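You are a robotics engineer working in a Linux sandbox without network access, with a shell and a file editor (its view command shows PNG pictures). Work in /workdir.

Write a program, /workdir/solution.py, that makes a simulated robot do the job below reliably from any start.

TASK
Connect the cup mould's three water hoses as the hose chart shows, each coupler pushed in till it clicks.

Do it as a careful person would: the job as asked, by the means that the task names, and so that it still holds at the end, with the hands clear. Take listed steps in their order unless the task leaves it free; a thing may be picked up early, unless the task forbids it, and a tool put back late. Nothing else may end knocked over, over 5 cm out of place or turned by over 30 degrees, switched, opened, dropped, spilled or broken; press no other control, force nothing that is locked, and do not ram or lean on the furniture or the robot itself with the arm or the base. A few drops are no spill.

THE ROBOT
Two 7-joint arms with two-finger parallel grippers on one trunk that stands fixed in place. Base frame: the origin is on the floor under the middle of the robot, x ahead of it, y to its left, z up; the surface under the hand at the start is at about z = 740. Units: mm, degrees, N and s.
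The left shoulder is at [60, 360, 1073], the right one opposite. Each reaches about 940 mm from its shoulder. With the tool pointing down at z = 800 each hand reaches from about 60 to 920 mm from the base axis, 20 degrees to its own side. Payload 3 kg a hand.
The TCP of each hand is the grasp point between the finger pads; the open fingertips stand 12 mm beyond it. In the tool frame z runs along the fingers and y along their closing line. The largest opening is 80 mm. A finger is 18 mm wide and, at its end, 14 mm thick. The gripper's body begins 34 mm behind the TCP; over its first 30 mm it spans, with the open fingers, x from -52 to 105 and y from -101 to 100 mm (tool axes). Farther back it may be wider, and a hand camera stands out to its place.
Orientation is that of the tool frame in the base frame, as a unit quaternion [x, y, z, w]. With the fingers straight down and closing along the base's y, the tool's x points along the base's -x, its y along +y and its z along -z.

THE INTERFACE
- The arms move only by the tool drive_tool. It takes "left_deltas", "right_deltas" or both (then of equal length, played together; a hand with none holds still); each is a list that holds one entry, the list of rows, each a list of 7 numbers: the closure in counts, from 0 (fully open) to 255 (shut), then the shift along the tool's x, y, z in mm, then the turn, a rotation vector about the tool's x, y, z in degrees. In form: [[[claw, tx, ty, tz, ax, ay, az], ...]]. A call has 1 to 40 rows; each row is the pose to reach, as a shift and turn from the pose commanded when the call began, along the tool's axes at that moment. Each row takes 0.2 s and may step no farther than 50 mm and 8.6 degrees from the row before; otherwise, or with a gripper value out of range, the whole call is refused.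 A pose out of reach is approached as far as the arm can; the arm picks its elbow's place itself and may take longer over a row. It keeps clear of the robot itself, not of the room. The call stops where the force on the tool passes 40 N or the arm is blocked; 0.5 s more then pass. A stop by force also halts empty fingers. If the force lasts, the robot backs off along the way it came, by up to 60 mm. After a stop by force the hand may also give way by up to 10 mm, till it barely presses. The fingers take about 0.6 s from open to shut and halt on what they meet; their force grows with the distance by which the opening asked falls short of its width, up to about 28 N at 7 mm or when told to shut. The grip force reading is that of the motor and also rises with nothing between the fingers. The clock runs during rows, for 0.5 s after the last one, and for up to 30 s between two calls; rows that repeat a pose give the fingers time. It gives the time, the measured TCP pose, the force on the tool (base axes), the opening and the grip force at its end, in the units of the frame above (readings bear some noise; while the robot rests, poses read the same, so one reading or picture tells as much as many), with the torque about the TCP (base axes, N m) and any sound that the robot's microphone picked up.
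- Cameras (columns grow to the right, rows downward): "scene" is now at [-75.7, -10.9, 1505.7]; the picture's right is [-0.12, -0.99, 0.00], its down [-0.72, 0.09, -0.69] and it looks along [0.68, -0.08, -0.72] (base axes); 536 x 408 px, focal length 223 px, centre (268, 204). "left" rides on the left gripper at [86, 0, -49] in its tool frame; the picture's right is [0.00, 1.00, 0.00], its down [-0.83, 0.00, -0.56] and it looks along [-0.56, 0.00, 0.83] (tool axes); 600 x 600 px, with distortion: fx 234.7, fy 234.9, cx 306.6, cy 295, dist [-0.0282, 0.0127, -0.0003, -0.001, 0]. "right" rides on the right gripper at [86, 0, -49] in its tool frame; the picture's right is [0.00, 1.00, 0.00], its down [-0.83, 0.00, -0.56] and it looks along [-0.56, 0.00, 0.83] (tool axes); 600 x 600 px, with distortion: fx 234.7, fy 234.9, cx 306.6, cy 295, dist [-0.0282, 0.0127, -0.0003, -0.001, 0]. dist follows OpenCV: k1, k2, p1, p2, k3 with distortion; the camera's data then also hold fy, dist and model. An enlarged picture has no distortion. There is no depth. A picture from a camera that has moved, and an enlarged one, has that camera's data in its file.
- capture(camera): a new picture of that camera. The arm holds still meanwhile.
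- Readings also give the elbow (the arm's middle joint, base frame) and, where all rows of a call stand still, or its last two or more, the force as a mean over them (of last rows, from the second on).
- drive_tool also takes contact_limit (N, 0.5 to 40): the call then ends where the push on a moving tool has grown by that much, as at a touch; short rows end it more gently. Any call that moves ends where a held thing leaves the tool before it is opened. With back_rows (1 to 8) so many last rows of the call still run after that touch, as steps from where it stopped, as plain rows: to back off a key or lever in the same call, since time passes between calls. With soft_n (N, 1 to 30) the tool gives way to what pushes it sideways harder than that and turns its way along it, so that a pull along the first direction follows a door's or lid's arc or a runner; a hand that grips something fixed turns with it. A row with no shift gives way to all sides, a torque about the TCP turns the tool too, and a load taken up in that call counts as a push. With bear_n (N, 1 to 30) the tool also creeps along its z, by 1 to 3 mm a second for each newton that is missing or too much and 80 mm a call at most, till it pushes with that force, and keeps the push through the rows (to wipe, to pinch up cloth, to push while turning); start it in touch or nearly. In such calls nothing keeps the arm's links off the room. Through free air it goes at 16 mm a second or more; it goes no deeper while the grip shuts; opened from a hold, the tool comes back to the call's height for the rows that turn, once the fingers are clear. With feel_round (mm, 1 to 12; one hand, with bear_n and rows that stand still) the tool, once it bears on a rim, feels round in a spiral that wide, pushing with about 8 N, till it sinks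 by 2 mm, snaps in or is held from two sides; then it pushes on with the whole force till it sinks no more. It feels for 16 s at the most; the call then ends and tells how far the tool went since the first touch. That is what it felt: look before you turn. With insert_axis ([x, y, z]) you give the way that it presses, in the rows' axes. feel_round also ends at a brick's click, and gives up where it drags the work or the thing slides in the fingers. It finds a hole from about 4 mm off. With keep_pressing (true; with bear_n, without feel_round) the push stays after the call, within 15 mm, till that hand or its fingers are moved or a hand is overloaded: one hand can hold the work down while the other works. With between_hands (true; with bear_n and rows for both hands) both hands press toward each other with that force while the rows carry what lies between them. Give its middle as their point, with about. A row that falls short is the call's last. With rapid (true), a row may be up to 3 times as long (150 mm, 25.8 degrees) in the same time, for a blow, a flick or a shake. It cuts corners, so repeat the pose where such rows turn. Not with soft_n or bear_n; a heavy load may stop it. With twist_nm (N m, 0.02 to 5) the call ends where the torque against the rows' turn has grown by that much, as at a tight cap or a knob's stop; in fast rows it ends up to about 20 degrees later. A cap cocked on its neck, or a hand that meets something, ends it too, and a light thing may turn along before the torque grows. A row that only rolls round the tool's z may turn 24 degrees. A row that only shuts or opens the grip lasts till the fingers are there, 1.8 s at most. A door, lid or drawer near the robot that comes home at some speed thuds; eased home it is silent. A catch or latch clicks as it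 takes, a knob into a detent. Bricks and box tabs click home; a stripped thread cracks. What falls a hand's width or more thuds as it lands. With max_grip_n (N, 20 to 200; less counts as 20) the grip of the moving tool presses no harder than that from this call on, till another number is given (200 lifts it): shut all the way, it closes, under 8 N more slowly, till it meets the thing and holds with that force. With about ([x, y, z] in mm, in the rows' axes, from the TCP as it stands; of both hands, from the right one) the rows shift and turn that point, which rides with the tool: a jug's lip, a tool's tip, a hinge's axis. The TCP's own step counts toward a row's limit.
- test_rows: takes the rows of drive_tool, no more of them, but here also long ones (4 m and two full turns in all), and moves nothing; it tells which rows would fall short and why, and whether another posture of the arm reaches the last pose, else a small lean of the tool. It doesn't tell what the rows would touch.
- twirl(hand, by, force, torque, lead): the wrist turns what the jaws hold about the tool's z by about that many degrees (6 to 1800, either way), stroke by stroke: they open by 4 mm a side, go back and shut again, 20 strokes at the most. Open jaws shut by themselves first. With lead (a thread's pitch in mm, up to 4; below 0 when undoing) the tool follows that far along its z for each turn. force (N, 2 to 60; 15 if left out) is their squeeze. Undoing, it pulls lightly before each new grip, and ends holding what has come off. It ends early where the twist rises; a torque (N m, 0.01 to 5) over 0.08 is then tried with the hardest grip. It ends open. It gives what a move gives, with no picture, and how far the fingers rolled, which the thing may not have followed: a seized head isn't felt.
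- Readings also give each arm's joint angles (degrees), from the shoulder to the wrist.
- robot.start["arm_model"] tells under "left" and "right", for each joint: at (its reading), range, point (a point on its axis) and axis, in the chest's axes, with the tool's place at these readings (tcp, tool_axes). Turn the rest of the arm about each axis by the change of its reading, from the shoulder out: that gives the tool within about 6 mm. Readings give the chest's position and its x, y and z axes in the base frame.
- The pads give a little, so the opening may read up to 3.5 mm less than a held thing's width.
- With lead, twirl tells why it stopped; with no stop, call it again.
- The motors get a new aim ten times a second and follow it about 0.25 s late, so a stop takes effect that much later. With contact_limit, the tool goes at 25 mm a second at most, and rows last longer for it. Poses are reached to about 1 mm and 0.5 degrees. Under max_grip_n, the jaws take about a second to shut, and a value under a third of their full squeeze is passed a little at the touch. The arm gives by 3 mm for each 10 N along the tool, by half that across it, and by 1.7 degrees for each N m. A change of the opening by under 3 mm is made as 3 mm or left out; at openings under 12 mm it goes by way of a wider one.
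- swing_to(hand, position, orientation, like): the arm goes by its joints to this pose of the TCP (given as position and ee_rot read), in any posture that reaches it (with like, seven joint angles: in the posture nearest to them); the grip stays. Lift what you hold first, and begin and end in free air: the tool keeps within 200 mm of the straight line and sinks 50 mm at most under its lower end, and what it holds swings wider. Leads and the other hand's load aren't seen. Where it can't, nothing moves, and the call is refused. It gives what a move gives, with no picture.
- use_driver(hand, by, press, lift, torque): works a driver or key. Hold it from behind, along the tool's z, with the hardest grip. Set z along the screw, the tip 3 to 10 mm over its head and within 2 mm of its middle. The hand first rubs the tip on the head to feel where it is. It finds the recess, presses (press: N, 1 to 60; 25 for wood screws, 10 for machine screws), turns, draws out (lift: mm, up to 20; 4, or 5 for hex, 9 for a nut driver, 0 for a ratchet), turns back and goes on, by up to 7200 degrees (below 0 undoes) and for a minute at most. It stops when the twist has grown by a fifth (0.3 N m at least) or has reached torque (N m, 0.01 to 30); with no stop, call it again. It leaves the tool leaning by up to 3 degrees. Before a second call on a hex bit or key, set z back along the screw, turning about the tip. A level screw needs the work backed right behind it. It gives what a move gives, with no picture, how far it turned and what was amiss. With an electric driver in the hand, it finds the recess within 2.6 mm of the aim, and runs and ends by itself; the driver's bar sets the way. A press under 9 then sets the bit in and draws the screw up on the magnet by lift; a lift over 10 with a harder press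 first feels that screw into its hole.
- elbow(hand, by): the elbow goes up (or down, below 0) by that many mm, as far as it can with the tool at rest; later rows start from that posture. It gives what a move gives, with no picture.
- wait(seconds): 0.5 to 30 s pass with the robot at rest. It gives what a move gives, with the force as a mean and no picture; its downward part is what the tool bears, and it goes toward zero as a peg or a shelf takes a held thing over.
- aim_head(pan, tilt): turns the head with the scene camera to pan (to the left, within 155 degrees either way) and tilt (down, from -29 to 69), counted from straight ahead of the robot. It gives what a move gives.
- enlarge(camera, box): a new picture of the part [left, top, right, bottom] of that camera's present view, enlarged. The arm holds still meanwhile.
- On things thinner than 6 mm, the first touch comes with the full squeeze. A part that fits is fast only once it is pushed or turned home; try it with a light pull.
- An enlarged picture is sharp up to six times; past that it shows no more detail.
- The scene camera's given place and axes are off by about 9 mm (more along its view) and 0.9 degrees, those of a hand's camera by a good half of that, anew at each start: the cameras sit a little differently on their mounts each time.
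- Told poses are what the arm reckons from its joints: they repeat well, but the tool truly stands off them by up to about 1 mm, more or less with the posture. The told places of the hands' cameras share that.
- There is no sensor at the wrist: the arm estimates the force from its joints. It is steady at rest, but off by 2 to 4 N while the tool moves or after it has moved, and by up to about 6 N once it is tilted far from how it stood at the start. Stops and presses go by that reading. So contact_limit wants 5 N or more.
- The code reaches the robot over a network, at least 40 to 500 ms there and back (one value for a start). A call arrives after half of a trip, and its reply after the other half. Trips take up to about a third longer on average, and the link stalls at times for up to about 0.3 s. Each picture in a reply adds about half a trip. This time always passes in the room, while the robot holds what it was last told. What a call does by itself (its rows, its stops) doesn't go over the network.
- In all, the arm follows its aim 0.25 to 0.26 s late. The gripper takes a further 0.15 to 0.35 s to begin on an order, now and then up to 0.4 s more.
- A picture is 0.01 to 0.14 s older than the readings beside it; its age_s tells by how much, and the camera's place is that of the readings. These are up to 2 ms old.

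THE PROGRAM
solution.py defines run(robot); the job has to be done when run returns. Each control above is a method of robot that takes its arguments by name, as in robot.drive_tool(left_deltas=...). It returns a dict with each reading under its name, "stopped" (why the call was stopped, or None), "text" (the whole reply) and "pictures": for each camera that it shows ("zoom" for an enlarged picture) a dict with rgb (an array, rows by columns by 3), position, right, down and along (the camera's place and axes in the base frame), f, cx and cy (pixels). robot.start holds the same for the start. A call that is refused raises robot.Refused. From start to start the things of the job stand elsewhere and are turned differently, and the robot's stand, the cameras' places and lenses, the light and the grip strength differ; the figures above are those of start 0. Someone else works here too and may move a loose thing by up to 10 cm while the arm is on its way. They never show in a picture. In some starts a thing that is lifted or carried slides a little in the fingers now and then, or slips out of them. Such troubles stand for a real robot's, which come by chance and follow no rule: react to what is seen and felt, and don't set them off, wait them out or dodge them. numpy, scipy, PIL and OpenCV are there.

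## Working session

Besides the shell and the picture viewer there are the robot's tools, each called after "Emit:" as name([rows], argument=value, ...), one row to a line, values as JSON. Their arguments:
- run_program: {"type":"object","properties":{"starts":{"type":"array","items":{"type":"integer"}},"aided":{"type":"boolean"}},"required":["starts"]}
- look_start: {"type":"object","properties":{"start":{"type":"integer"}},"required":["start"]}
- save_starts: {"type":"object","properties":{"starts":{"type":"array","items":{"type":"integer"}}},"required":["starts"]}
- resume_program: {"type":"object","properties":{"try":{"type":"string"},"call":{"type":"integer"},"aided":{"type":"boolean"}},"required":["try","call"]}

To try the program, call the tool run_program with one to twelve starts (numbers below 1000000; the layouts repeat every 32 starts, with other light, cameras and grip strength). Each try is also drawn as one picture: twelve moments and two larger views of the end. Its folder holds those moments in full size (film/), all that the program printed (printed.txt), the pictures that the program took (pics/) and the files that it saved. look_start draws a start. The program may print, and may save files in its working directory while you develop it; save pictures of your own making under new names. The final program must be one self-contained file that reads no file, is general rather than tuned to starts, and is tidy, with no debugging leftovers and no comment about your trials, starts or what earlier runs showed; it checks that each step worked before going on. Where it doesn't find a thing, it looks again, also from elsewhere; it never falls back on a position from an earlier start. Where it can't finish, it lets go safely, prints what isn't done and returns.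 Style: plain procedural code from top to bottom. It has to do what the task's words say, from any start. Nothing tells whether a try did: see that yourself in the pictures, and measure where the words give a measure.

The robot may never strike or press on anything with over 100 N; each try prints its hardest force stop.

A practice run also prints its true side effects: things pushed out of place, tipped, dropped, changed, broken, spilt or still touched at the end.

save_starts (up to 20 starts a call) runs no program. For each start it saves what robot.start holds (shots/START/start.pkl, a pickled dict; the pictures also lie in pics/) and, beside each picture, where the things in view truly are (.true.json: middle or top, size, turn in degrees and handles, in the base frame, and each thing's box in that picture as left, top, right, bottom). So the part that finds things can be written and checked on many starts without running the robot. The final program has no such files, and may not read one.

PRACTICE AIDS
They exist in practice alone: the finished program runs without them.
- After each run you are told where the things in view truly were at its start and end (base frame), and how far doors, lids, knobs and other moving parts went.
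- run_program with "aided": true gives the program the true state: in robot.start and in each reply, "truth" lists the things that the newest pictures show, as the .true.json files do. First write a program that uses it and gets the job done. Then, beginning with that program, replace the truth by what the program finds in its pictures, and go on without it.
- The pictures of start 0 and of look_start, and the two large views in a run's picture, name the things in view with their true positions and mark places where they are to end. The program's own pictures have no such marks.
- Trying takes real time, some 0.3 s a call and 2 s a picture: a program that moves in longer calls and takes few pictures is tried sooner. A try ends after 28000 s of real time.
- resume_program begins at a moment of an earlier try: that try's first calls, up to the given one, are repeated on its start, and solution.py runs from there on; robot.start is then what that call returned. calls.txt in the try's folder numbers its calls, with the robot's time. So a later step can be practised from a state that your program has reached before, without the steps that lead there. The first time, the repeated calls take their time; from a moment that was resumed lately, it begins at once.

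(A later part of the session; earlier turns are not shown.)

Emit:
run_program(starts=[228,245,247,248,250,251,253,255,225,226,227,232])

```text
start 228: the program ran to its end; ended at 359 s after 191 calls; force stops 0; side effects: none; picture: runs/023_start228/film.png
truly, at the start (base frame, mm): blue hose middle [565.0, 352.0, 745.0]; blue coupler middle [683.0, 394.0, 749.0], turned -6.0 degrees; blue coupler middle [671.0, 284.0, 749.0], turned -8.0 degrees; black hose middle [511.0, 161.0, 745.0]; black coupler middle [637.0, 159.0, 749.0], turned -27.0 degrees; black coupler middle [587.0, 61.0, 749.0], turned -26.0 degrees; red hose middle [472.0, -152.0, 745.0]; red coupler middle [561.0, -27.0, 749.0], turned 26.0 degrees; red coupler middle [622.0, -186.0, 749.0], turned 7.0 degrees; steel dowel middle [590.0, -505.0, 768.0], turned -90.0 degrees; finger pad middle [508.0, -516.0, 755.0], turned -90.0 degrees; steel dowel middle [646.0, -505.0, 768.0], turned -90.0 degrees; dowel block middle [618.0, -505.0, 751.0], turned -90.0 degrees
truly, at the end (base frame, mm): blue hose middle [606.0, 163.0, 773.0]; blue coupler middle [714.0, 248.0, 790.0], turned -85.0 degrees; blue coupler middle [714.0, 80.0, 790.0], turned -87.0 degrees; black hose middle [603.0, -40.0, 774.0]; black coupler middle [714.0, 20.0, 790.0], turned -89.0 degrees; black coupler middle [714.0, -100.0, 790.0], turned -85.0 degrees; red hose middle [617.0, 136.0, 781.0]; red coupler middle [714.0, 311.0, 790.0], turned -87.0 degrees; red coupler middle [714.0, -39.0, 790.0], turned -62.0 degrees; steel dowel middle [646.0, -505.0, 768.0], turned -90.0 degrees; steel dowel middle [590.0, -505.0, 768.0], turned -90.0 degrees; dowel block middle [618.0, -505.0, 751.0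], turned -90.0 degrees; finger pad middle [508.0, -516.0, 755.0], turned -90.0 degrees; gripper finger middle [508.0, -629.0, 780.0], turned 90.0 degrees; gripper finger middle [508.0, -811.0, 780.0], turned -90.0 degrees; leaflet middle [922.0, -720.0, 873.0], turned -90.0 degrees
All three hoses are connected.

start 245: the program ran to its end; ended at 329 s after 191 calls; force stops 0; side effects: none; picture: runs/023_start245/film.png
truly, at the start (base frame, mm): blue hose middle [479.0, 286.0, 745.0]; blue coupler middle [604.0, 288.0, 749.0], turned -24.0 degrees; blue coupler middle [559.0, 188.0, 749.0], turned -26.0 degrees; black hose middle [505.0, 110.0, 745.0]; black coupler middle [629.0, 89.0, 749.0], turned -36.0 degrees; black coupler middle [565.0, 0.0, 749.0], turned -34.0 degrees; red hose middle [535.0, -177.0, 745.0]; red coupler middle [632.0, -57.0, 749.0], turned 22.0 degrees; red coupler middle [683.0, -220.0, 749.0], turned 3.0 degrees
truly, at the end (base frame, mm): blue hose middle [606.0, 114.0, 773.0]; blue coupler middle [714.0, 198.0, 790.0], turned -84.0 degrees; blue coupler middle [714.0, 30.0, 790.0], turned -42.0 degrees; black hose middle [603.0, -90.0, 773.0]; black coupler middle [714.0, -30.0, 790.0], turned -88.0 degrees; black coupler middle [714.0, -150.0, 790.0], turned -20.0 degrees; red hose middle [617.0, 85.0, 781.0]; red coupler middle [714.0, 262.0, 790.0], turned -87.0 degrees; red coupler middle [714.0, -89.0, 790.0], turned 84.0 degrees; steel dowel middle [646.0, -555.0, 768.0], turned -90.0 degrees; steel dowel middle [590.0, -555.0, 768.0], turned -90.0 degrees; dowel block middle [618.0, -555.0, 751.0], turned -90.0 degrees; finger pad middle [508.0, -566.0, 755.0], turned -90.0 degrees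; gripper finger middle [508.0, -678.0, 780.0], turned 90.0 degrees; riser block middle [548.0, 820.0, 762.0], turned -90.0 degrees; gripper finger middle [508.0, -861.0, 780.0], turned -90.0 degrees
All three hoses are connected.

start 247: the program ran to its end; ended at 425 s after 225 calls; force stops 0; side effects: none; picture: runs/023_start247/film.png
truly, at the start (base frame, mm): blue hose middle [466.0, 126.0, 747.0]; blue coupler middle [560.0, 201.0, 749.0], turned -31.0 degrees; blue coupler middle [585.0, 123.0, 750.0], turned -122.0 degrees; black hose middle [570.0, 86.0, 745.0]; black coupler middle [680.0, 145.0, 749.0], turned 3.0 degrees; black coupler middle [685.0, 35.0, 749.0], turned 1.0 degrees; red hose middle [553.0, -59.0, 745.0]; red coupler middle [705.0, -20.0, 749.0], turned -12.0 degrees; red coupler middle [645.0, -176.0, 749.0], turned -18.0 degrees; steel dowel middle [640.0, -505.0, 768.0], turned -90.0 degrees
truly, at the end (base frame, mm): blue hose middle [656.0, 164.0, 773.0]; blue coupler middle [764.0, 248.0, 790.0], turned -88.0 degrees; blue coupler middle [764.0, 80.0, 790.0], turned -81.0 degrees; black hose middle [653.0, -40.0, 774.0]; black coupler middle [764.0, 20.0, 790.0], turned -87.0 degrees; black coupler middle [765.0, -100.0, 790.0], turned -88.0 degrees; red hose middle [667.0, 136.0, 781.0]; red coupler middle [764.0, 312.0, 790.0], turned -86.0 degrees; red coupler middle [764.0, -39.0, 790.0], turned 83.0 degrees; steel dowel middle [640.0, -505.0, 768.0], turned -90.0 degrees; steel dowel middle [696.0, -505.0, 768.0], turned -90.0 degrees; dowel block middle [668.0, -505.0, 751.0], turned -90.0 degrees; finger pad middle [558.0, -516.0, 755.0], turned -90.0 degrees; gripper finger middle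 [558.0, -628.0, 780.0], turned 90.0 degrees; gripper finger middle [558.0, -811.0, 780.0], turned -90.0 degrees; riser block middle [598.0, 870.0, 762.0], turned -90.0 degrees
All three hoses are connected.

start 248: the program ran to its end; ended at 357 s after 209 calls; force stops 0; side effects: none; picture: runs/023_start248/film.png
truly, at the start (base frame, mm): blue hose middle [592.0, 227.0, 745.0]; blue coupler middle [706.0, 281.0, 749.0], turned 0.0 degrees; blue coupler middle [704.0, 171.0, 749.0], turned -3.0 degrees; black hose middle [538.0, 46.0, 745.0]; black coupler middle [663.0, 54.0, 749.0], turned -22.0 degrees; black coupler middle [622.0, -48.0, 749.0], turned -21.0 degrees; red hose middle [544.0, -162.0, 745.0]; red coupler middle [690.0, -115.0, 749.0], turned -12.0 degrees; red coupler middle [644.0, -279.0, 749.0], turned -23.0 degrees; steel dowel middle [640.0, -605.0, 768.0], turned -90.0 degrees; steel dowel middle [696.0, -605.0, 768.0], turned -90.0 degrees
truly, at the end (base frame, mm): blue hose middle [656.0, 64.0, 773.0]; blue coupler middle [764.0, 148.0, 790.0], turned -88.0 degrees; blue coupler middle [764.0, -20.0, 790.0], turned -82.0 degrees; black hose middle [653.0, -140.0, 774.0]; black coupler middle [764.0, -80.0, 790.0], turned -87.0 degrees; black coupler middle [765.0, -200.0, 790.0], turned -88.0 degrees; red hose middle [667.0, 35.0, 781.0]; red coupler middle [764.0, 212.0, 790.0], turned -87.0 degrees; red coupler middle [764.0, -139.0, 790.0], turned -88.0 degrees; steel dowel middle [640.0, -605.0, 768.0], turned -90.0 degrees; steel dowel middle [696.0, -605.0, 768.0], turned -90.0 degrees; dowel block middle [668.0, -605.0, 751.0], turned -90.0 degrees; finger pad middle [558.0, -616.0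, 755.0], turned -90.0 degrees; gripper finger middle [558.0, -728.0, 780.0], turned 90.0 degrees; riser block middle [598.0, 770.0, 762.0], turned -90.0 degrees; riser block middle [598.0, 845.0, 762.0], turned -90.0 degrees
All three hoses are connected.

start 250: the program ran to its end; ended at 348 s after 191 calls; force stops 0; side effects: none; picture: runs/023_start250/film.png
truly, at the start (base frame, mm): blue hose middle [558.0, 303.0, 745.0]; blue coupler middle [682.0, 318.0, 749.0], turned -18.0 degrees; blue coupler middle [647.0, 214.0, 749.0], turned -21.0 degrees; black hose middle [584.0, 132.0, 745.0]; black coupler middle [708.0, 154.0, 749.0], turned -16.0 degrees; black coupler middle [678.0, 49.0, 749.0], turned -15.0 degrees; red hose middle [556.0, -64.0, 745.0]; red coupler middle [702.0, -14.0, 749.0], turned -10.0 degrees; red coupler middle [659.0, -178.0, 749.0], turned -29.0 degrees; steel dowel middle [640.0, -505.0, 768.0], turned -90.0 degrees; steel dowel middle [696.0, -505.0, 768.0], turned -90.0 degrees; dowel block middle [668.0, -505.0, 751.0], turned -90.0 degrees; finger pad middle [558.0, -516.0, 755.0], turned -90.0 degrees
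truly, at the end (base frame, mm): blue hose middle [656.0, 164.0, 773.0]; blue coupler middle [764.0, 248.0, 790.0], turned -87.0 degrees; blue coupler middle [764.0, 80.0, 790.0], turned -76.0 degrees; black hose middle [653.0, -40.0, 774.0]; black coupler middle [764.0, 20.0, 790.0], turned -88.0 degrees; black coupler middle [765.0, -100.0, 790.0], turned 3.0 degrees; red hose middle [667.0, 136.0, 781.0]; red coupler middle [764.0, 312.0, 790.0], turned -86.0 degrees; red coupler middle [764.0, -39.0, 790.0], turned -88.0 degrees; steel dowel middle [640.0, -505.0, 768.0], turned -90.0 degrees; steel dowel middle [696.0, -505.0, 768.0], turned -90.0 degrees; dowel block middle [668.0, -505.0, 751.0], turned -90.0 degrees; finger pad middle [558.0, -516.0, 755.0], turned -90.0 degrees; gripper finger middle [558.0, -628.0, 780.0], turned 90.0 degrees; gripper finger middle [558.0, -811.0, 780.0], turned -90.0 degrees; riser block middle [598.0, 870.0, 762.0], turned -90.0 degrees
All three hoses are connected.

start 251: the program ran to its end; ended at 458 s after 259 calls; force stops 0; side effects: none; picture: runs/023_start251/film.png
truly, at the start (base frame, mm): blue hose middle [459.0, -9.0, 747.0]; blue coupler middle [565.0, 61.0, 749.0], turned -36.0 degrees; blue coupler middle [578.0, -77.0, 750.0], turned -149.0 degrees; black hose middle [565.0, -77.0, 745.0]; black coupler middle [670.0, -10.0, 749.0], turned 2.0 degrees; black coupler middle [684.0, -119.0, 749.0], turned 9.0 degrees; red hose middle [521.0, -264.0, 745.0]; red coupler middle [638.0, -164.0, 749.0], turned 11.0 degrees; red coupler middle [658.0, -333.0, 749.0], turned -5.0 degrees
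truly, at the end (base frame, mm): blue hose middle [606.0, 14.0, 772.0]; blue coupler middle [714.0, 98.0, 789.0], turned -78.0 degrees; blue coupler middle [714.0, -70.0, 790.0], turned -85.0 degrees; black hose middle [603.0, -190.0, 774.0]; black coupler middle [715.0, -130.0, 790.0], turned -88.0 degrees; black coupler middle [715.0, -250.0, 790.0], turned -86.0 degrees; red hose middle [617.0, -15.0, 780.0]; red coupler middle [714.0, 161.0, 790.0], turned -78.0 degrees; red coupler middle [715.0, -189.0, 790.0], turned 77.0 degrees; steel dowel middle [646.0, -655.0, 768.0], turned -90.0 degrees; steel dowel middle [590.0, -655.0, 768.0], turned -90.0 degrees; dowel block middle [618.0, -655.0, 751.0], turned -90.0 degrees; finger pad middle [508.0, -666.0, 755.0], turned -90.0 degrees; riser block middle [548.0, 720.0, 762.0], turned -90.0 degrees; locating ring middle [703.0, 767.0, 745.0], turned -90.0 degrees; riser block middle [548.0, 795.0, 762.0], turned -90.0 degrees
All three hoses are connected.

start 253: the program ran to its end; ended at 391 s after 209 calls; force stops 0; side effects: none; picture: runs/023_start253/film.png
truly, at the start (base frame, mm): blue hose middle [549.0, 269.0, 745.0]; blue coupler middle [674.0, 283.0, 749.0], turned -19.0 degrees; blue coupler middle [637.0, 179.0, 749.0], turned -21.0 degrees; black hose middle [487.0, 62.0, 745.0]; black coupler middle [599.0, 120.0, 749.0], turned 1.0 degrees; black coupler middle [601.0, 10.0, 749.0], turned 2.0 degrees; red hose middle [605.0, -305.0, 745.0]; red coupler middle [662.0, -162.0, 749.0], turned 40.0 degrees; red coupler middle [759.0, -302.0, 749.0], turned 21.0 degrees; steel dowel middle [590.0, -555.0, 768.0], turned -90.0 degrees; steel dowel middle [646.0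, -555.0, 768.0], turned -90.0 degrees; dowel block middle [618.0, -555.0, 751.0], turned -90.0 degrees; finger pad middle [508.0, -566.0, 755.0], turned -90.0 degrees
truly, at the end (base frame, mm): blue hose middle [606.0, 114.0, 773.0]; blue coupler middle [714.0, 198.0, 790.0], turned -88.0 degrees; blue coupler middle [714.0, 30.0, 790.0], turned -83.0 degrees; black hose middle [603.0, -90.0, 774.0]; black coupler middle [714.0, -30.0, 790.0], turned -89.0 degrees; black coupler middle [715.0, -150.0, 790.0], turned -60.0 degrees; red hose middle [617.0, 86.0, 781.0]; red coupler middle [714.0, 262.0, 790.0], turned -87.0 degrees; red coupler middle [714.0, -89.0, 790.0], turned -86.0 degrees; steel dowel middle [646.0, -555.0, 768.0], turned -90.0 degrees; steel dowel middle [590.0, -555.0, 768.0], turned -90.0 degrees; dowel block middle [618.0, -555.0, 751.0], turned -90.0 degrees; finger pad middle [508.0, -566.0, 755.0], turned -90.0 degrees; gripper finger middle [508.0, -678.0, 780.0], turned 90.0 degrees; riser block middle [548.0, 820.0, 762.0], turned -90.0 degrees; gripper finger middle [508.0, -861.0, 780.0], turned -90.0 degrees
All three hoses are connected.

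start 255: the program ran to its end; ended at 406 s after 191 calls; force stops 0; side effects: none; picture: runs/023_start255/film.png
truly, at the start (base frame, mm): blue hose middle [430.0, 187.0, 745.0]; blue coupler middle [532.0, 260.0, 749.0], turned 10.0 degrees; blue coupler middle [550.0, 156.0, 749.0], turned 11.0 degrees; black hose middle [560.0, 80.0, 745.0]; black coupler middle [683.0, 108.0, 749.0], turned -13.0 degrees; black coupler middle [657.0, 1.0, 749.0], turned -13.0 degrees; red hose middle [497.0, -165.0, 745.0]; red coupler middle [616.0, -68.0, 749.0], turned 11.0 degrees; red coupler middle [632.0, -237.0, 749.0], turned -8.0 degrees; steel dowel middle [590.0, -555.0, 768.0], turned -90.0 degrees; hose chart middle [930.0, 58.0, 873.0], turned -90.0 degrees; steel dowel middle [646.0, -555.0, 768.0], turned -90.0 degrees
truly, at the end (base frame, mm): blue hose middle [606.0, 114.0, 772.0]; blue coupler middle [714.0, 198.0, 790.0], turned -82.0 degrees; blue coupler middle [714.0, 30.0, 790.0], turned -87.0 degrees; black hose middle [603.0, -90.0, 774.0]; black coupler middle [714.0, -30.0, 790.0], turned -89.0 degrees; black coupler middle [715.0, -150.0, 790.0], turned -85.0 degrees; red hose middle [617.0, 85.0, 781.0]; red coupler middle [714.0, 261.0, 790.0], turned -82.0 degrees; red coupler middle [714.0, -89.0, 790.0], turned -86.0 degrees; steel dowel middle [646.0, -555.0, 768.0], turned -90.0 degrees; steel dowel middle [590.0, -555.0, 768.0], turned -90.0 degrees; dowel block middle [618.0, -555.0, 751.0], turned -90.0 degrees; finger pad middle [508.0, -566.0, 755.0], turned -90.0 degrees; gripper finger middle [508.0, -678.0, 780.0], turned 90.0 degrees; riser block middle [548.0, 820.0, 762.0], turned -90.0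 degrees; gripper finger middle [508.0, -861.0, 780.0], turned -90.0 degrees
All three hoses are connected.

start 225: the program ran to its end; ended at 429 s after 229 calls; force stops 0; side effects: none; picture: runs/023_start225/film.png
truly, at the start (base frame, mm): blue hose middle [521.0, 245.0, 745.0]; blue coupler middle [646.0, 263.0, 749.0], turned -17.0 degrees; blue coupler middle [613.0, 159.0, 749.0], turned -19.0 degrees; black hose middle [512.0, 138.0, 748.0]; black coupler middle [617.0, 102.0, 750.0], turned -121.0 degrees; black coupler middle [623.0, 133.0, 749.0], turned -144.0 degrees; red hose middle [499.0, -95.0, 745.0]; red coupler middle [652.0, -92.0, 749.0], turned -33.0 degrees; red coupler middle [561.0, -234.0, 749.0], turned -32.0 degrees
truly, at the end (base frame, mm): blue hose middle [606.0, 64.0, 774.0]; blue coupler middle [714.0, 148.0, 790.0], turned -82.0 degrees; blue coupler middle [714.0, -20.0, 790.0], turned -81.0 degrees; black hose middle [603.0, -140.0, 778.0]; black coupler middle [715.0, -200.0, 790.0], turned 103.0 degrees; black coupler middle [714.0, -80.0, 790.0], turned 94.0 degrees; red hose middle [617.0, 35.0, 783.0]; red coupler middle [714.0, 211.0, 790.0], turned -86.0 degrees; red coupler middle [714.0, -139.0, 790.0], turned 65.0 degrees; steel dowel middle [646.0, -605.0, 768.0], turned -90.0 degrees; steel dowel middle [590.0, -605.0, 768.0], turned -90.0 degrees; dowel block middle [618.0, -605.0, 751.0], turned -90.0 degrees; finger pad middle [508.0, -616.0, 755.0], turned -90.0 degrees; gripper finger middle [508.0, -728.0, 780.0], turned 90.0 degrees; riser block middle [548.0, 770.0, 762.0], turned -90.0 degrees; locating ring middle [703.0, 817.0, 745.0], turned -90.0 degrees
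All three hoses are connected.

start 226: the program ran to its end; ended at 432 s after 228 calls; force stops 0; side effects: none; picture: runs/023_start226/film.png
truly, at the start (base frame, mm): blue hose middle [508.0, 193.0, 745.0]; blue coupler middle [626.0, 235.0, 749.0], turned -6.0 degrees; blue coupler middle [614.0, 126.0, 749.0], turned -8.0 degrees; black hose middle [535.0, 21.0, 745.0]; black coupler middle [657.0, 51.0, 749.0], turned -12.0 degrees; black coupler middle [634.0, -57.0, 749.0], turned -11.0 degrees; red hose middle [603.0, -202.0, 745.0]; red coupler middle [731.0, -116.0, 749.0], turned 5.0 degrees; red coupler middle [732.0, -287.0, 749.0], turned -14.0 degrees
truly, at the end (base frame, mm): blue hose middle [656.0, 64.0, 773.0]; blue coupler middle [764.0, 148.0, 790.0], turned -87.0 degrees; blue coupler middle [764.0, -20.0, 790.0], turned -61.0 degrees; black hose middle [653.0, -140.0, 774.0]; black coupler middle [764.0, -80.0, 790.0], turned -88.0 degrees; black coupler middle [765.0, -200.0, 790.0], turned -82.0 degrees; red hose middle [667.0, 35.0, 781.0]; red coupler middle [764.0, 212.0, 790.0], turned -87.0 degrees; red coupler middle [764.0, -139.0, 790.0], turned -89.0 degrees; steel dowel middle [640.0, -605.0, 768.0], turned -90.0 degrees; steel dowel middle [696.0, -605.0, 768.0], turned -90.0 degrees; dowel block middle [668.0, -605.0, 751.0], turned -90.0 degrees; finger pad middle [558.0, -616.0, 755.0], turned -90.0 degrees; gripper finger middle [558.0, -728.0, 780.0], turned 90.0 degrees; riser block middle [598.0, 770.0, 762.0], turned -90.0 degrees; riser block middle [598.0, 845.0, 762.0], turned -90.0 degrees
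All three hoses are connected.

start 227: the program ran to its end; ended at 395 s after 209 calls; force stops 0; side effects: none; picture: runs/023_start227/film.png
truly, at the start (base frame, mm): blue hose middle [539.0, 234.0, 745.0]; blue coupler middle [635.0, 315.0, 749.0], turned 15.0 degrees; blue coupler middle [662.0, 208.0, 749.0], turned 12.0 degrees; black hose middle [528.0, 69.0, 745.0]; black coupler middle [621.0, 154.0, 749.0], turned 17.0 degrees; black coupler middle [652.0, 49.0, 749.0], turned 18.0 degrees; red hose middle [678.0, -226.0, 745.0]; red coupler middle [725.0, -79.0, 749.0], turned 44.0 degrees; red coupler middle [831.0, -212.0, 749.0], turned 25.0 degrees
truly, at the end (base frame, mm): blue hose middle [656.0, 164.0, 773.0]; blue coupler middle [764.0, 248.0, 790.0], turned -88.0 degrees; blue coupler middle [764.0, 80.0, 790.0], turned -85.0 degrees; black hose middle [653.0, -40.0, 774.0]; black coupler middle [764.0, 20.0, 790.0], turned -88.0 degrees; black coupler middle [764.0, -100.0, 790.0], turned -67.0 degrees; red hose middle [667.0, 136.0, 782.0]; red coupler middle [764.0, 312.0, 790.0], turned -75.0 degrees; red coupler middle [764.0, -39.0, 790.0], turned 85.0 degrees; steel dowel middle [640.0, -505.0, 768.0], turned -90.0 degrees; steel dowel middle [696.0, -505.0, 768.0], turned -90.0 degrees; dowel block middle [668.0, -505.0, 751.0], turned -90.0 degrees; finger pad middle [558.0, -516.0, 755.0], turned -90.0 degrees; gripper finger middle [558.0, -628.0, 780.0], turned 90.0 degrees; gripper finger middle [558.0, -811.0, 780.0], turned -90.0 degrees; riser block middle [598.0, 870.0, 762.0], turned -90.0 degrees
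All three hoses are connected.

start 232: the program ran to its end; ended at 379 s after 215 calls; force stops 0; side effects: none; picture: runs/023_start232/film.png
truly, at the start (base frame, mm): blue hose middle [547.0, 145.0, 745.0]; blue coupler middle [652.0, 213.0, 749.0], turned 7.0 degrees; blue coupler middle [666.0, 104.0, 749.0], turned 5.0 degrees; black hose middle [554.0, 91.0, 747.0]; black coupler middle [661.0, 157.0, 749.0], turned 24.0 degrees; black coupler middle [671.0, 55.0, 749.0], turned 24.0 degrees; red hose middle [524.0, -69.0, 745.0]; red coupler middle [662.0, -1.0, 749.0], turned -3.0 degrees; red coupler middle [640.0, -170.0, 749.0], turned -9.0 degrees
truly, at the end (base frame, mm): blue hose middle [606.0, 164.0, 771.0]; blue coupler middle [714.0, 248.0, 790.0], turned -57.0 degrees; blue coupler middle [714.0, 80.0, 789.0], turned 47.0 degrees; black hose middle [603.0, -40.0, 773.0]; black coupler middle [714.0, 20.0, 790.0], turned -87.0 degrees; black coupler middle [715.0, -100.0, 790.0], turned -86.0 degrees; red hose middle [617.0, 135.0, 780.0]; red coupler middle [714.0, 311.0, 790.0], turned -67.0 degrees; red coupler middle [714.0, -39.0, 790.0], turned -89.0 degrees; steel dowel middle [646.0, -505.0, 768.0], turned -90.0 degrees; steel dowel middle [590.0, -505.0, 768.0], turned -90.0 degrees; dowel block middle [618.0, -505.0, 751.0], turned -90.0 degrees; finger pad middle [508.0, -516.0, 755.0], turned -90.0 degrees; gripper finger middle [508.0, -628.0, 780.0], turned 90.0 degrees; gripper finger middle [508.0, -811.0, 780.0], turned -90.0 degrees; leaflet middle [922.0, -720.0, 873.0], turned -90.0 degrees
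All three hoses are connected.
```

View /workdir/runs/023_start225/film.png

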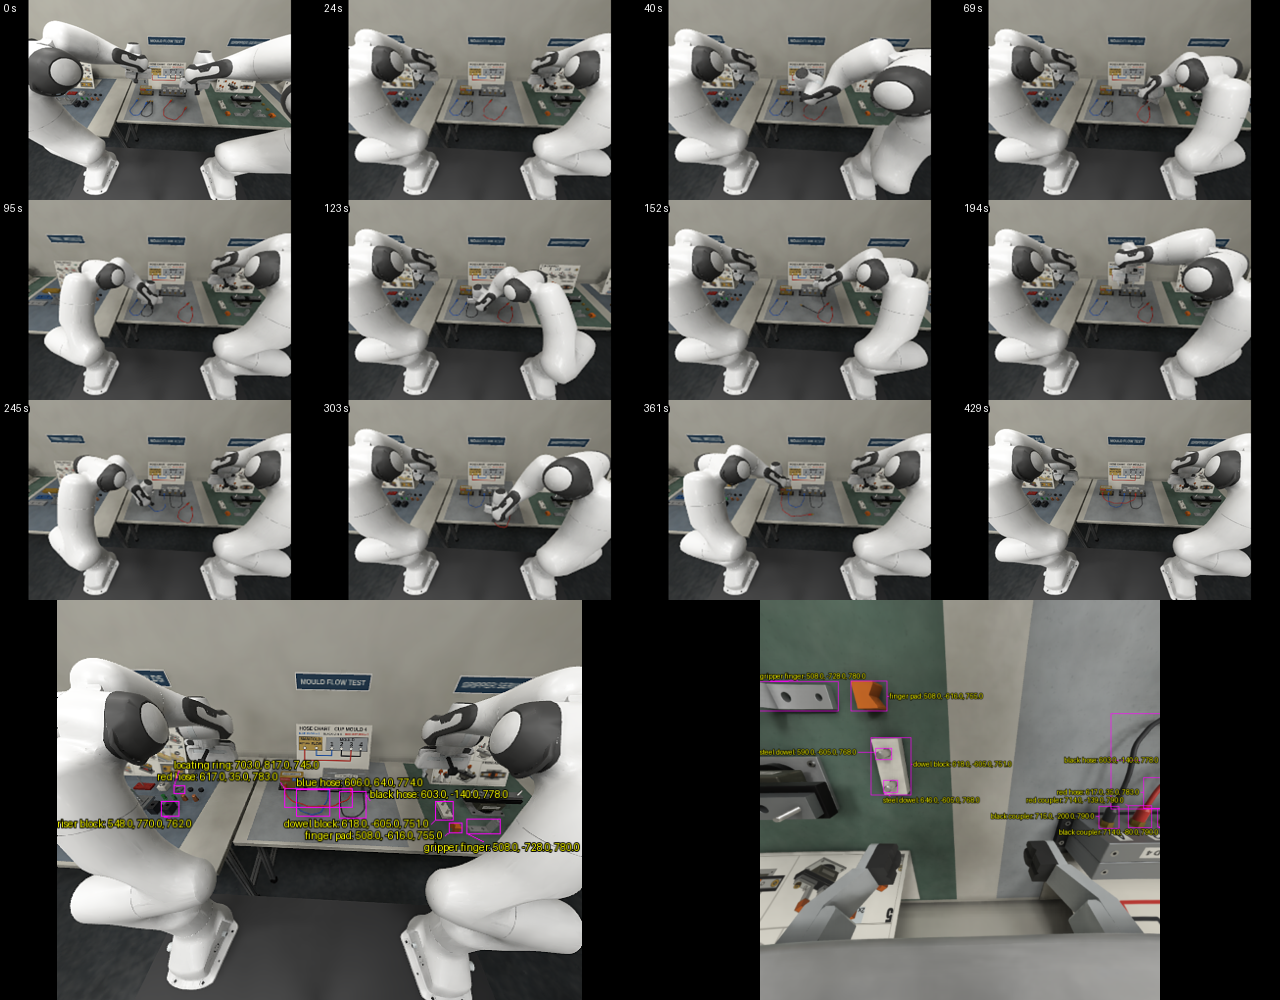

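```bash
cd /workdir; ls runs/023_start225; head -5 runs/023_start225/calls.txt | cut -c1-300; grep -il "thud" runs/023_*/calls.txt; for d in runs/023_*; do echo $d $(grep -ci "snap\|click" $d/calls.txt); done
```

```text
calls.txt
film
film.png
pics
printed.txt
solution.py
1 0.8 s drive_tool
2 3.2 s swing_to
3 4.1 s drive_tool
4 5.9 s swing_to
5 6.1 s enlarge
runs/023_start225 0
runs/023_start226 0
runs/023_start227 0
runs/023_start228 0
runs/023_start232 0
runs/023_start245 0
runs/023_start247 0
runs/023_start248 0
runs/023_start250 0
runs/023_start251 0
runs/023_start253 0
runs/023_start255 0
```

Emit:
run_program(starts=[345,333,326,339,330,334,337,320,325,327,329,331])

```text
start 345: the program ran to its end; ended at 480 s after 258 calls; force stops 0; side effects: none; picture: runs/024_start345/film.png
truly, at the start (base frame, mm): blue hose middle [522.0, 109.0, 747.0]; blue coupler middle [593.0, 211.0, 749.0], turned 26.0 degrees; blue coupler middle [648.0, 117.0, 749.0], turned 40.0 degrees; black hose middle [508.0, 38.0, 746.0]; black coupler middle [631.0, 42.0, 750.0], turned 156.0 degrees; black coupler middle [591.0, -59.0, 749.0], turned -23.0 degrees; red hose middle [526.0, -230.0, 745.0]; red coupler middle [630.0, -116.0, 749.0], turned 19.0 degrees; red coupler middle [671.0, -281.0, 749.0], turned 0.0 degrees; hose chart middle [937.0, 10.0, 873.0], turned -88.0 degrees
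truly, at the end (base frame, mm): blue hose middle [606.0, 64.0, 773.0]; blue coupler middle [714.0, 148.0, 790.0], turned -87.0 degrees; blue coupler middle [714.0, -20.0, 790.0], turned -87.0 degrees; black hose middle [603.0, -140.0, 774.0]; black coupler middle [714.0, -80.0, 790.0], turned -87.0 degrees; black coupler middle [714.0, -200.0, 790.0], turned -86.0 degrees; red hose middle [617.0, 35.0, 781.0]; red coupler middle [714.0, 211.0, 790.0], turned -85.0 degrees; red coupler middle [714.0, -140.0, 790.0], turned -87.0 degrees; steel dowel middle [646.0, -605.0, 768.0], turned -90.0 degrees; steel dowel middle [590.0, -605.0, 768.0], turned -90.0 degrees; dowel block middle [618.0, -605.0, 751.0], turned -90.0 degrees; finger pad middle [508.0, -616.0, 755.0], turned -90.0 degrees; gripper finger middle [508.0, -729.0, 780.0], turned 90.0 degrees; riser block middle [548.0, 770.0, 762.0], turned -90.0 degrees; locating ring middle [703.0, 817.0, 745.0], turned -90.0 degrees
All three hoses are connected.

start 333: the program ran to its end; ended at 437 s after 214 calls; force stops 0; side effects: none; picture: runs/024_start333/film.png
truly, at the start (base frame, mm): blue hose middle [509.0, 144.0, 745.0]; blue coupler middle [634.0, 155.0, 749.0], turned -17.0 degrees; blue coupler middle [595.0, 52.0, 749.0], turned -28.0 degrees; black hose middle [581.0, -37.0, 745.0]; black coupler middle [685.0, 27.0, 749.0], turned 6.0 degrees; black coupler middle [697.0, -56.0, 749.0], turned 20.0 degrees; red hose middle [566.0, -198.0, 745.0]; red coupler middle [709.0, -152.0, 749.0], turned -18.0 degrees; red coupler middle [670.0, -314.0, 749.0], turned -26.0 degrees; steel dowel middle [640.0, -655.0, 768.0], turned -90.0 degrees; finger pad middle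 [558.0, -666.0, 755.0], turned -90.0 degrees; steel dowel middle [696.0, -655.0, 768.0], turned -90.0 degrees; dowel block middle [668.0, -655.0, 751.0], turned -90.0 degrees
truly, at the end (base frame, mm): blue hose middle [656.0, 14.0, 773.0]; blue coupler middle [764.0, 98.0, 790.0], turned -86.0 degrees; blue coupler middle [765.0, -70.0, 790.0], turned -85.0 degrees; black hose middle [653.0, -190.0, 774.0]; black coupler middle [764.0, -130.0, 790.0], turned -85.0 degrees; black coupler middle [765.0, -250.0, 790.0], turned -78.0 degrees; red hose middle [667.0, -14.0, 781.0]; red coupler middle [764.0, 162.0, 790.0], turned -86.0 degrees; red coupler middle [764.0, -189.0, 790.0], turned -90.0 degrees; steel dowel middle [640.0, -655.0, 768.0], turned -90.0 degrees; steel dowel middle [696.0, -655.0, 768.0], turned -90.0 degrees; dowel block middle [668.0, -655.0, 751.0], turned -90.0 degrees; finger pad middle [558.0, -666.0, 755.0], turned -90.0 degrees; riser block middle [598.0, 720.0, 762.0], turned -90.0 degrees; riser block middle [598.0, 795.0, 762.0], turned -90.0 degrees; gripper finger middle [558.0, -778.0, 780.0], turned 90.0 degrees
All three hoses are connected.

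start 326: the program ran to its end; ended at 480 s after 234 calls; force stops 0; side effects: none; picture: runs/024_start326/film.png
truly, at the start (base frame, mm): blue hose middle [504.0, 221.0, 745.0]; blue coupler middle [603.0, 299.0, 749.0], turned 13.0 degrees; blue coupler middle [626.0, 191.0, 749.0], turned 10.0 degrees; black hose middle [523.0, -70.0, 747.0]; black coupler middle [627.0, -5.0, 749.0], turned -9.0 degrees; black coupler middle [643.0, -103.0, 749.0], turned -30.0 degrees; red hose middle [535.0, -157.0, 745.0]; red coupler middle [656.0, -62.0, 749.0], turned 7.0 degrees; red coupler middle [670.0, -231.0, 749.0], turned -8.0 degrees; steel dowel middle [590.0, -555.0, 768.0], turned -90.0 degrees; hose chart middle [946.0, 31.0, 873.0], turned -90.0 degrees; steel dowel middle [646.0, -555.0, 768.0], turned -90.0 degrees; dowel block middle [618.0, -555.0, 751.0], turned -90.0 degrees; finger pad middle [508.0, -566.0, 755.0], turned -90.0 degrees
truly, at the end (base frame, mm): blue hose middle [606.0, 114.0, 772.0]; blue coupler middle [714.0, 198.0, 790.0], turned -80.0 degrees; blue coupler middle [714.0, 30.0, 790.0], turned -81.0 degrees; black hose middle [603.0, -90.0, 773.0]; black coupler middle [714.0, -30.0, 790.0], turned -87.0 degrees; black coupler middle [714.0, -150.0, 790.0], turned -85.0 degrees; red hose middle [617.0, 85.0, 780.0]; red coupler middle [714.0, 261.0, 790.0], turned -79.0 degrees; red coupler middle [714.0, -90.0, 790.0], turned -87.0 degrees; steel dowel middle [646.0, -555.0, 768.0], turned -90.0 degrees; steel dowel middle [590.0, -555.0, 768.0], turned -90.0 degrees; dowel block middle [618.0, -555.0, 751.0], turned -90.0 degrees; finger pad middle [508.0, -566.0, 755.0], turned -90.0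 degrees; gripper finger middle [508.0, -679.0, 780.0], turned 90.0 degrees; riser block middle [548.0, 820.0, 762.0], turned -90.0 degrees; gripper finger middle [508.0, -861.0, 780.0], turned -90.0 degrees
All three hoses are connected.

start 339: the program ran to its end; ended at 444 s after 210 calls; force stops 0; side effects: none; picture: runs/024_start339/film.png
truly, at the start (base frame, mm): blue hose middle [429.0, 303.0, 745.0]; blue coupler middle [553.0, 319.0, 749.0], turned -19.0 degrees; blue coupler middle [518.0, 215.0, 749.0], turned -24.0 degrees; black hose middle [514.0, 152.0, 745.0]; black coupler middle [630.0, 215.0, 749.0], turned -10.0 degrees; black coupler middle [622.0, 105.0, 749.0], turned -5.0 degrees; red hose middle [459.0, -198.0, 745.0]; red coupler middle [520.0, -57.0, 749.0], turned 38.0 degrees; red coupler middle [613.0, -199.0, 749.0], turned 19.0 degrees
truly, at the end (base frame, mm): blue hose middle [556.0, 164.0, 771.0]; blue coupler middle [664.0, 248.0, 789.0], turned -73.0 degrees; blue coupler middle [664.0, 80.0, 790.0], turned -78.0 degrees; black hose middle [554.0, -55.0, 773.0]; black coupler middle [664.0, 20.0, 789.0], turned -78.0 degrees; black coupler middle [664.0, -100.0, 790.0], turned -54.0 degrees; red hose middle [567.0, 135.0, 780.0]; red coupler middle [664.0, 311.0, 790.0], turned -78.0 degrees; red coupler middle [664.0, -40.0, 790.0], turned 72.0 degrees; steel dowel middle [596.0, -505.0, 768.0], turned -90.0 degrees; steel dowel middle [540.0, -505.0, 768.0], turned -90.0 degrees; dowel block middle [568.0, -505.0, 751.0], turned -90.0 degrees; finger pad middle [458.0, -516.0, 755.0], turned -90.0 degrees; gripper finger middle [458.0, -629.0, 780.0], turned 90.0 degrees; leaflet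 middle [872.0, -720.0, 873.0], turned -90.0 degrees; gripper finger middle [458.0, -811.0, 780.0], turned -90.0 degrees
All three hoses are connected.

start 330: the program ran to its end; ended at 414 s after 209 calls; force stops 0; side effects: none; picture: runs/024_start330/film.png
truly, at the start (base frame, mm): blue hose middle [461.0, 156.0, 745.0]; blue coupler middle [579.0, 199.0, 749.0], turned -5.0 degrees; blue coupler middle [568.0, 89.0, 749.0], turned -8.0 degrees; black hose middle [554.0, -13.0, 745.0]; black coupler middle [648.0, 71.0, 749.0], turned 16.0 degrees; black coupler middle [677.0, -35.0, 749.0], turned 18.0 degrees; red hose middle [461.0, -160.0, 745.0]; red coupler middle [594.0, -161.0, 749.0], turned -39.0 degrees; red coupler middle [564.0, -259.0, 749.0], turned -29.0 degrees; steel dowel middle [590.0, -605.0, 768.0], turned -90.0 degrees
truly, at the end (base frame, mm): blue hose middle [606.0, 64.0, 773.0]; blue coupler middle [714.0, 148.0, 790.0], turned -86.0 degrees; blue coupler middle [714.0, -20.0, 790.0], turned -85.0 degrees; black hose middle [603.0, -140.0, 774.0]; black coupler middle [714.0, -80.0, 790.0], turned -88.0 degrees; black coupler middle [715.0, -200.0, 790.0], turned -87.0 degrees; red hose middle [617.0, 36.0, 781.0]; red coupler middle [714.0, 212.0, 790.0], turned -85.0 degrees; red coupler middle [714.0, -139.0, 790.0], turned -83.0 degrees; steel dowel middle [646.0, -605.0, 768.0], turned -90.0 degrees; steel dowel middle [590.0, -605.0, 768.0], turned -90.0 degrees; dowel block middle [618.0, -605.0, 751.0], turned -90.0 degrees; finger pad middle [508.0, -616.0, 755.0], turned -90.0 degrees; gripper finger middle [508.0, -728.0, 780.0], turned 90.0 degrees; riser block middle [548.0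, 770.0, 762.0], turned -90.0 degrees; locating ring middle [703.0, 817.0, 745.0], turned -90.0 degrees
All three hoses are connected.

start 334: the program ran to its end; ended at 362 s after 209 calls; force stops 0; side effects: none; picture: runs/024_start334/film.png
truly, at the start (base frame, mm): blue hose middle [535.0, 245.0, 745.0]; blue coupler middle [651.0, 294.0, 749.0], turned -2.0 degrees; blue coupler middle [645.0, 184.0, 749.0], turned -5.0 degrees; black hose middle [444.0, -86.0, 745.0]; black coupler middle [535.0, 0.0, 749.0], turned 17.0 degrees; black coupler middle [568.0, -104.0, 749.0], turned 13.0 degrees; red hose middle [529.0, -211.0, 745.0]; red coupler middle [648.0, -113.0, 749.0], turned 8.0 degrees; red coupler middle [666.0, -282.0, 749.0], turned -5.0 degrees; steel dowel middle [590.0, -555.0, 768.0], turned -90.0 degrees; steel dowel middle [646.0, -555.0, 768.0], turned -90.0 degrees; dowel block middle [618.0, -555.0, 751.0], turned -90.0 degrees; finger pad middle [508.0, -566.0, 755.0], turned -90.0 degrees
truly, at the end (base frame, mm): blue hose middle [606.0, 114.0, 772.0]; blue coupler middle [714.0, 198.0, 790.0], turned -86.0 degrees; blue coupler middle [714.0, 30.0, 789.0], turned -76.0 degrees; black hose middle [603.0, -90.0, 774.0]; black coupler middle [714.0, -30.0, 790.0], turned -86.0 degrees; black coupler middle [714.0, -150.0, 790.0], turned -86.0 degrees; red hose middle [617.0, 85.0, 781.0]; red coupler middle [714.0, 261.0, 790.0], turned -87.0 degrees; red coupler middle [714.0, -90.0, 790.0], turned 24.0 degrees; steel dowel middle [646.0, -555.0, 768.0], turned -90.0 degrees; steel dowel middle [590.0, -555.0, 768.0], turned -90.0 degrees; dowel block middle [618.0, -555.0, 751.0], turned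 -90.0 degrees; finger pad middle [508.0, -566.0, 755.0], turned -90.0 degrees; gripper finger middle [508.0, -679.0, 780.0], turned 90.0 degrees; riser block middle [548.0, 820.0, 762.0], turned -90.0 degrees; gripper finger middle [508.0, -861.0, 780.0], turned -90.0 degrees
All three hoses are connected.

start 337: the program ran to its end; ended at 401 s after 224 calls; force stops 0; side effects: none; picture: runs/024_start337/film.png
truly, at the start (base frame, mm): blue hose middle [482.0, 78.0, 745.0]; blue coupler middle [575.0, 156.0, 749.0], turned 12.0 degrees; blue coupler middle [609.0, 56.0, 749.0], turned -15.0 degrees; black hose middle [497.0, 106.0, 754.0]; black coupler middle [630.0, 101.0, 751.0], turned 125.0 degrees; black coupler middle [544.0, -20.0, 750.0], turned 133.0 degrees; red hose middle [529.0, -241.0, 745.0]; red coupler middle [612.0, -111.0, 749.0], turned 29.0 degrees; red coupler middle [681.0, -267.0, 749.0], turned 10.0 degrees
truly, at the end (base frame, mm): blue hose middle [606.0, 114.0, 772.0]; blue coupler middle [714.0, 198.0, 789.0], turned -73.0 degrees; blue coupler middle [714.0, 30.0, 790.0], turned 87.0 degrees; black hose middle [603.0, -90.0, 774.0]; black coupler middle [714.0, -30.0, 790.0], turned -88.0 degrees; black coupler middle [714.0, -150.0, 790.0], turned -68.0 degrees; red hose middle [617.0, 85.0, 781.0]; red coupler middle [714.0, 261.0, 790.0], turned -82.0 degrees; red coupler middle [714.0, -90.0, 790.0], turned -81.0 degrees; steel dowel middle [646.0, -555.0, 768.0], turned -90.0 degrees; steel dowel middle [590.0, -555.0, 768.0], turned -90.0 degrees; dowel block middle [618.0, -555.0, 751.0], turned -90.0 degrees; finger pad middle [508.0, -566.0, 755.0], turned -90.0 degrees; gripper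 finger middle [508.0, -679.0, 780.0], turned 90.0 degrees; riser block middle [548.0, 820.0, 762.0], turned -90.0 degrees; gripper finger middle [508.0, -861.0, 780.0], turned -90.0 degrees
All three hoses are connected.

start 320: the program ran to its end; ended at 481 s after 258 calls; force stops 0; side effects: none; picture: runs/024_start320/film.png
truly, at the start (base frame, mm): blue hose middle [484.0, 64.0, 746.0]; blue coupler middle [604.0, 106.0, 749.0], turned -7.0 degrees; blue coupler middle [589.0, -9.0, 750.0], turned 176.0 degrees; black hose middle [595.0, 18.0, 745.0]; black coupler middle [710.0, 69.0, 749.0], turned -2.0 degrees; black coupler middle [706.0, -41.0, 749.0], turned -1.0 degrees; red hose middle [544.0, -162.0, 745.0]; red coupler middle [697.0, -145.0, 749.0], turned -22.0 degrees; red coupler middle [619.0, -296.0, 749.0], turned -41.0 degrees; steel dowel middle [640.0, -605.0, 768.0], turned -90.0 degrees; finger pad middle [558.0, -616.0, 755.0], turned -90.0 degrees; steel dowel middle [696.0, -605.0, 768.0], turned -90.0 degrees; dowel block middle [668.0, -605.0, 751.0], turned -90.0 degrees; hose chart middle [982.0, -1.0, 873.0], turned -89.0 degrees
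truly, at the end (base frame, mm): blue hose middle [656.0, 64.0, 773.0]; blue coupler middle [764.0, 148.0, 790.0], turned -87.0 degrees; blue coupler middle [764.0, -20.0, 790.0], turned -85.0 degrees; black hose middle [653.0, -140.0, 774.0]; black coupler middle [765.0, -80.0, 790.0], turned -88.0 degrees; black coupler middle [765.0, -200.0, 790.0], turned -79.0 degrees; red hose middle [667.0, 36.0, 781.0]; red coupler middle [764.0, 212.0, 790.0], turned -87.0 degrees; red coupler middle [764.0, -139.0, 790.0], turned -89.0 degrees; steel dowel middle [640.0, -605.0, 768.0], turned -90.0 degrees; steel dowel middle [696.0, -605.0, 768.0], turned -90.0 degrees; dowel block middle [668.0, -605.0, 751.0], turned -90.0 degrees; finger pad middle [558.0, -616.0, 755.0], turned -90.0 degrees; gripper finger middle [558.0, -728.0, 780.0], turned 90.0 degrees; riser block middle [598.0, 770.0, 762.0], turned -90.0 degrees; riser block middle [598.0, 845.0, 762.0], turned -90.0 degrees
All three hoses are connected.

start 325: the program ran to its end; ended at 438 s after 219 calls; force stops 0; side effects: none; picture: runs/024_start325/film.png
truly, at the start (base frame, mm): blue hose middle [537.0, 167.0, 745.0]; blue coupler middle [663.0, 159.0, 749.0], turned -29.0 degrees; blue coupler middle [609.0, 63.0, 749.0], turned -31.0 degrees; black hose middle [482.0, -107.0, 745.0]; black coupler middle [587.0, -39.0, 749.0], turned 7.0 degrees; black coupler middle [601.0, -148.0, 749.0], turned 8.0 degrees; red hose middle [569.0, -459.0, 745.0]; red coupler middle [630.0, -318.0, 749.0], turned 38.0 degrees; red coupler middle [722.0, -460.0, 749.0], turned 19.0 degrees; hose chart middle [931.0, -78.0, 873.0], turned -87.0 degrees; steel dowel middle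 [590.0, -705.0, 768.0], turned -90.0 degrees
truly, at the end (base frame, mm): blue hose middle [606.0, -36.0, 772.0]; blue coupler middle [714.0, 48.0, 790.0], turned -87.0 degrees; blue coupler middle [714.0, -120.0, 790.0], turned -88.0 degrees; black hose middle [603.0, -241.0, 773.0]; black coupler middle [714.0, -180.0, 789.0], turned -77.0 degrees; black coupler middle [715.0, -300.0, 790.0], turned -89.0 degrees; red hose middle [617.0, -64.0, 781.0]; red coupler middle [714.0, 112.0, 790.0], turned -86.0 degrees; red coupler middle [714.0, -239.0, 790.0], turned -89.0 degrees; riser block middle [548.0, 670.0, 762.0], turned -90.0 degrees; steel dowel middle [646.0, -705.0, 768.0], turned -90.0 degrees; steel dowel middle [590.0, -705.0, 768.0], turned -90.0 degrees; dowel block middle [618.0, -705.0, 751.0], turned -90.0 degrees; locating ring middle [703.0, 717.0, 745.0], turned -90.0 degrees; finger pad middle [508.0, -716.0, 755.0], turned -90.0 degrees; riser block middle [548.0, 745.0, 762.0], turned -90.0 degrees
All three hoses are connected.

start 327: the program ran to its end; ended at 430 s after 227 calls; force stops 0; side effects: none; picture: runs/024_start327/film.png
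truly, at the start (base frame, mm): blue hose middle [594.0, 209.0, 745.0]; blue coupler middle [718.0, 227.0, 749.0], turned -17.0 degrees; blue coupler middle [685.0, 122.0, 749.0], turned -19.0 degrees; black hose middle [605.0, -24.0, 745.0]; black coupler middle [730.0, -17.0, 749.0], turned -23.0 degrees; black coupler middle [688.0, -118.0, 749.0], turned -21.0 degrees; red hose middle [589.0, -332.0, 745.0]; red coupler middle [682.0, -210.0, 749.0], turned 24.0 degrees; red coupler middle [738.0, -371.0, 749.0], turned 5.0 degrees
truly, at the end (base frame, mm): blue hose middle [656.0, 14.0, 773.0]; blue coupler middle [764.0, 98.0, 790.0], turned -88.0 degrees; blue coupler middle [764.0, -70.0, 790.0], turned -86.0 degrees; black hose middle [653.0, -190.0, 774.0]; black coupler middle [764.0, -130.0, 790.0], turned -87.0 degrees; black coupler middle [765.0, -250.0, 790.0], turned -86.0 degrees; red hose middle [667.0, -15.0, 781.0]; red coupler middle [764.0, 162.0, 790.0], turned -87.0 degrees; red coupler middle [764.0, -189.0, 790.0], turned -90.0 degrees; steel dowel middle [640.0, -655.0, 768.0], turned -90.0 degrees; steel dowel middle [696.0, -655.0, 768.0], turned -90.0 degrees; dowel block middle [668.0, -655.0, 751.0], turned -90.0 degrees; finger pad middle [558.0, -666.0, 755.0], turned -90.0 degrees; riser block middle [598.0, 720.0, 762.0], turned -90.0 degrees; riser block middle [598.0, 795.0, 762.0], turned -90.0 degrees; gripper finger middle [558.0, -778.0, 780.0], turned 90.0 degrees
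All three hoses are connected.

start 329: the program ran to its end; ended at 361 s after 209 calls; force stops 0; side effects: none; picture: runs/024_start329/film.png
truly, at the start (base frame, mm): blue hose middle [555.0, 293.0, 745.0]; blue coupler middle [680.0, 278.0, 749.0], turned -32.0 degrees; blue coupler middle [620.0, 185.0, 749.0], turned -35.0 degrees; black hose middle [550.0, 40.0, 745.0]; black coupler middle [661.0, 99.0, 749.0], turned 2.0 degrees; black coupler middle [665.0, -11.0, 749.0], turned 3.0 degrees; red hose middle [547.0, -180.0, 745.0]; red coupler middle [664.0, -80.0, 749.0], turned 12.0 degrees; red coupler middle [684.0, -249.0, 749.0], turned -7.0 degrees
truly, at the end (base frame, mm): blue hose middle [606.0, 64.0, 772.0]; blue coupler middle [714.0, 148.0, 790.0], turned -84.0 degrees; blue coupler middle [714.0, -20.0, 789.0], turned -78.0 degrees; black hose middle [603.0, -140.0, 773.0]; black coupler middle [715.0, -80.0, 790.0], turned -89.0 degrees; black coupler middle [714.0, -200.0, 790.0], turned -80.0 degrees; red hose middle [617.0, 35.0, 781.0]; red coupler middle [714.0, 212.0, 790.0], turned -87.0 degrees; red coupler middle [714.0, -139.0, 790.0], turned 86.0 degrees; steel dowel middle [646.0, -605.0, 768.0], turned -90.0 degrees; steel dowel middle [590.0, -605.0, 768.0], turned -90.0 degrees; dowel block middle [618.0, -605.0, 751.0], turned -90.0 degrees; finger pad middle [508.0, -616.0, 755.0], turned -90.0 degrees; gripper finger middle [508.0, -728.0, 780.0], turned 90.0 degrees; riser block middle [548.0, 770.0, 762.0], turned -90.0 degrees; locating ring middle [703.0, 817.0, 745.0], turned -90.0 degrees
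All three hoses are connected.

start 331: the program ran to its end; ended at 444 s after 209 calls; force stops 0; side effects: none; picture: runs/024_start331/film.png
truly, at the start (base frame, mm): blue hose middle [544.0, 204.0, 745.0]; blue coupler middle [669.0, 219.0, 749.0], turned -18.0 degrees; blue coupler middle [633.0, 115.0, 749.0], turned -21.0 degrees; black hose middle [499.0, -17.0, 745.0]; black coupler middle [606.0, 50.0, 749.0], turned 6.0 degrees; black coupler middle [617.0, -60.0, 749.0], turned 7.0 degrees; red hose middle [513.0, -292.0, 745.0]; red coupler middle [593.0, -161.0, 749.0], turned 30.0 degrees; red coupler middle [665.0, -315.0, 749.0], turned 11.0 degrees
truly, at the end (base frame, mm): blue hose middle [606.0, 64.0, 773.0]; blue coupler middle [714.0, 148.0, 790.0], turned -86.0 degrees; blue coupler middle [714.0, -20.0, 790.0], turned -71.0 degrees; black hose middle [603.0, -140.0, 774.0]; black coupler middle [714.0, -80.0, 790.0], turned -86.0 degrees; black coupler middle [715.0, -200.0, 790.0], turned -78.0 degrees; red hose middle [617.0, 36.0, 781.0]; red coupler middle [714.0, 212.0, 790.0], turned -87.0 degrees; red coupler middle [714.0, -139.0, 790.0], turned -83.0 degrees; steel dowel middle [646.0, -605.0, 768.0], turned -90.0 degrees; steel dowel middle [590.0, -605.0, 768.0], turned -90.0 degrees; dowel block middle [618.0, -605.0, 751.0], turned -90.0 degrees; finger pad middle [508.0, -616.0, 755.0], turned -90.0 degrees; gripper finger middle [508.0, -728.0, 780.0], turned 90.0 degrees; riser block middle [548.0, 770.0, 762.0], turned -90.0 degrees; locating ring middle [703.0, 817.0, 745.0], turned -90.0 degrees
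All three hoses are connected.
```

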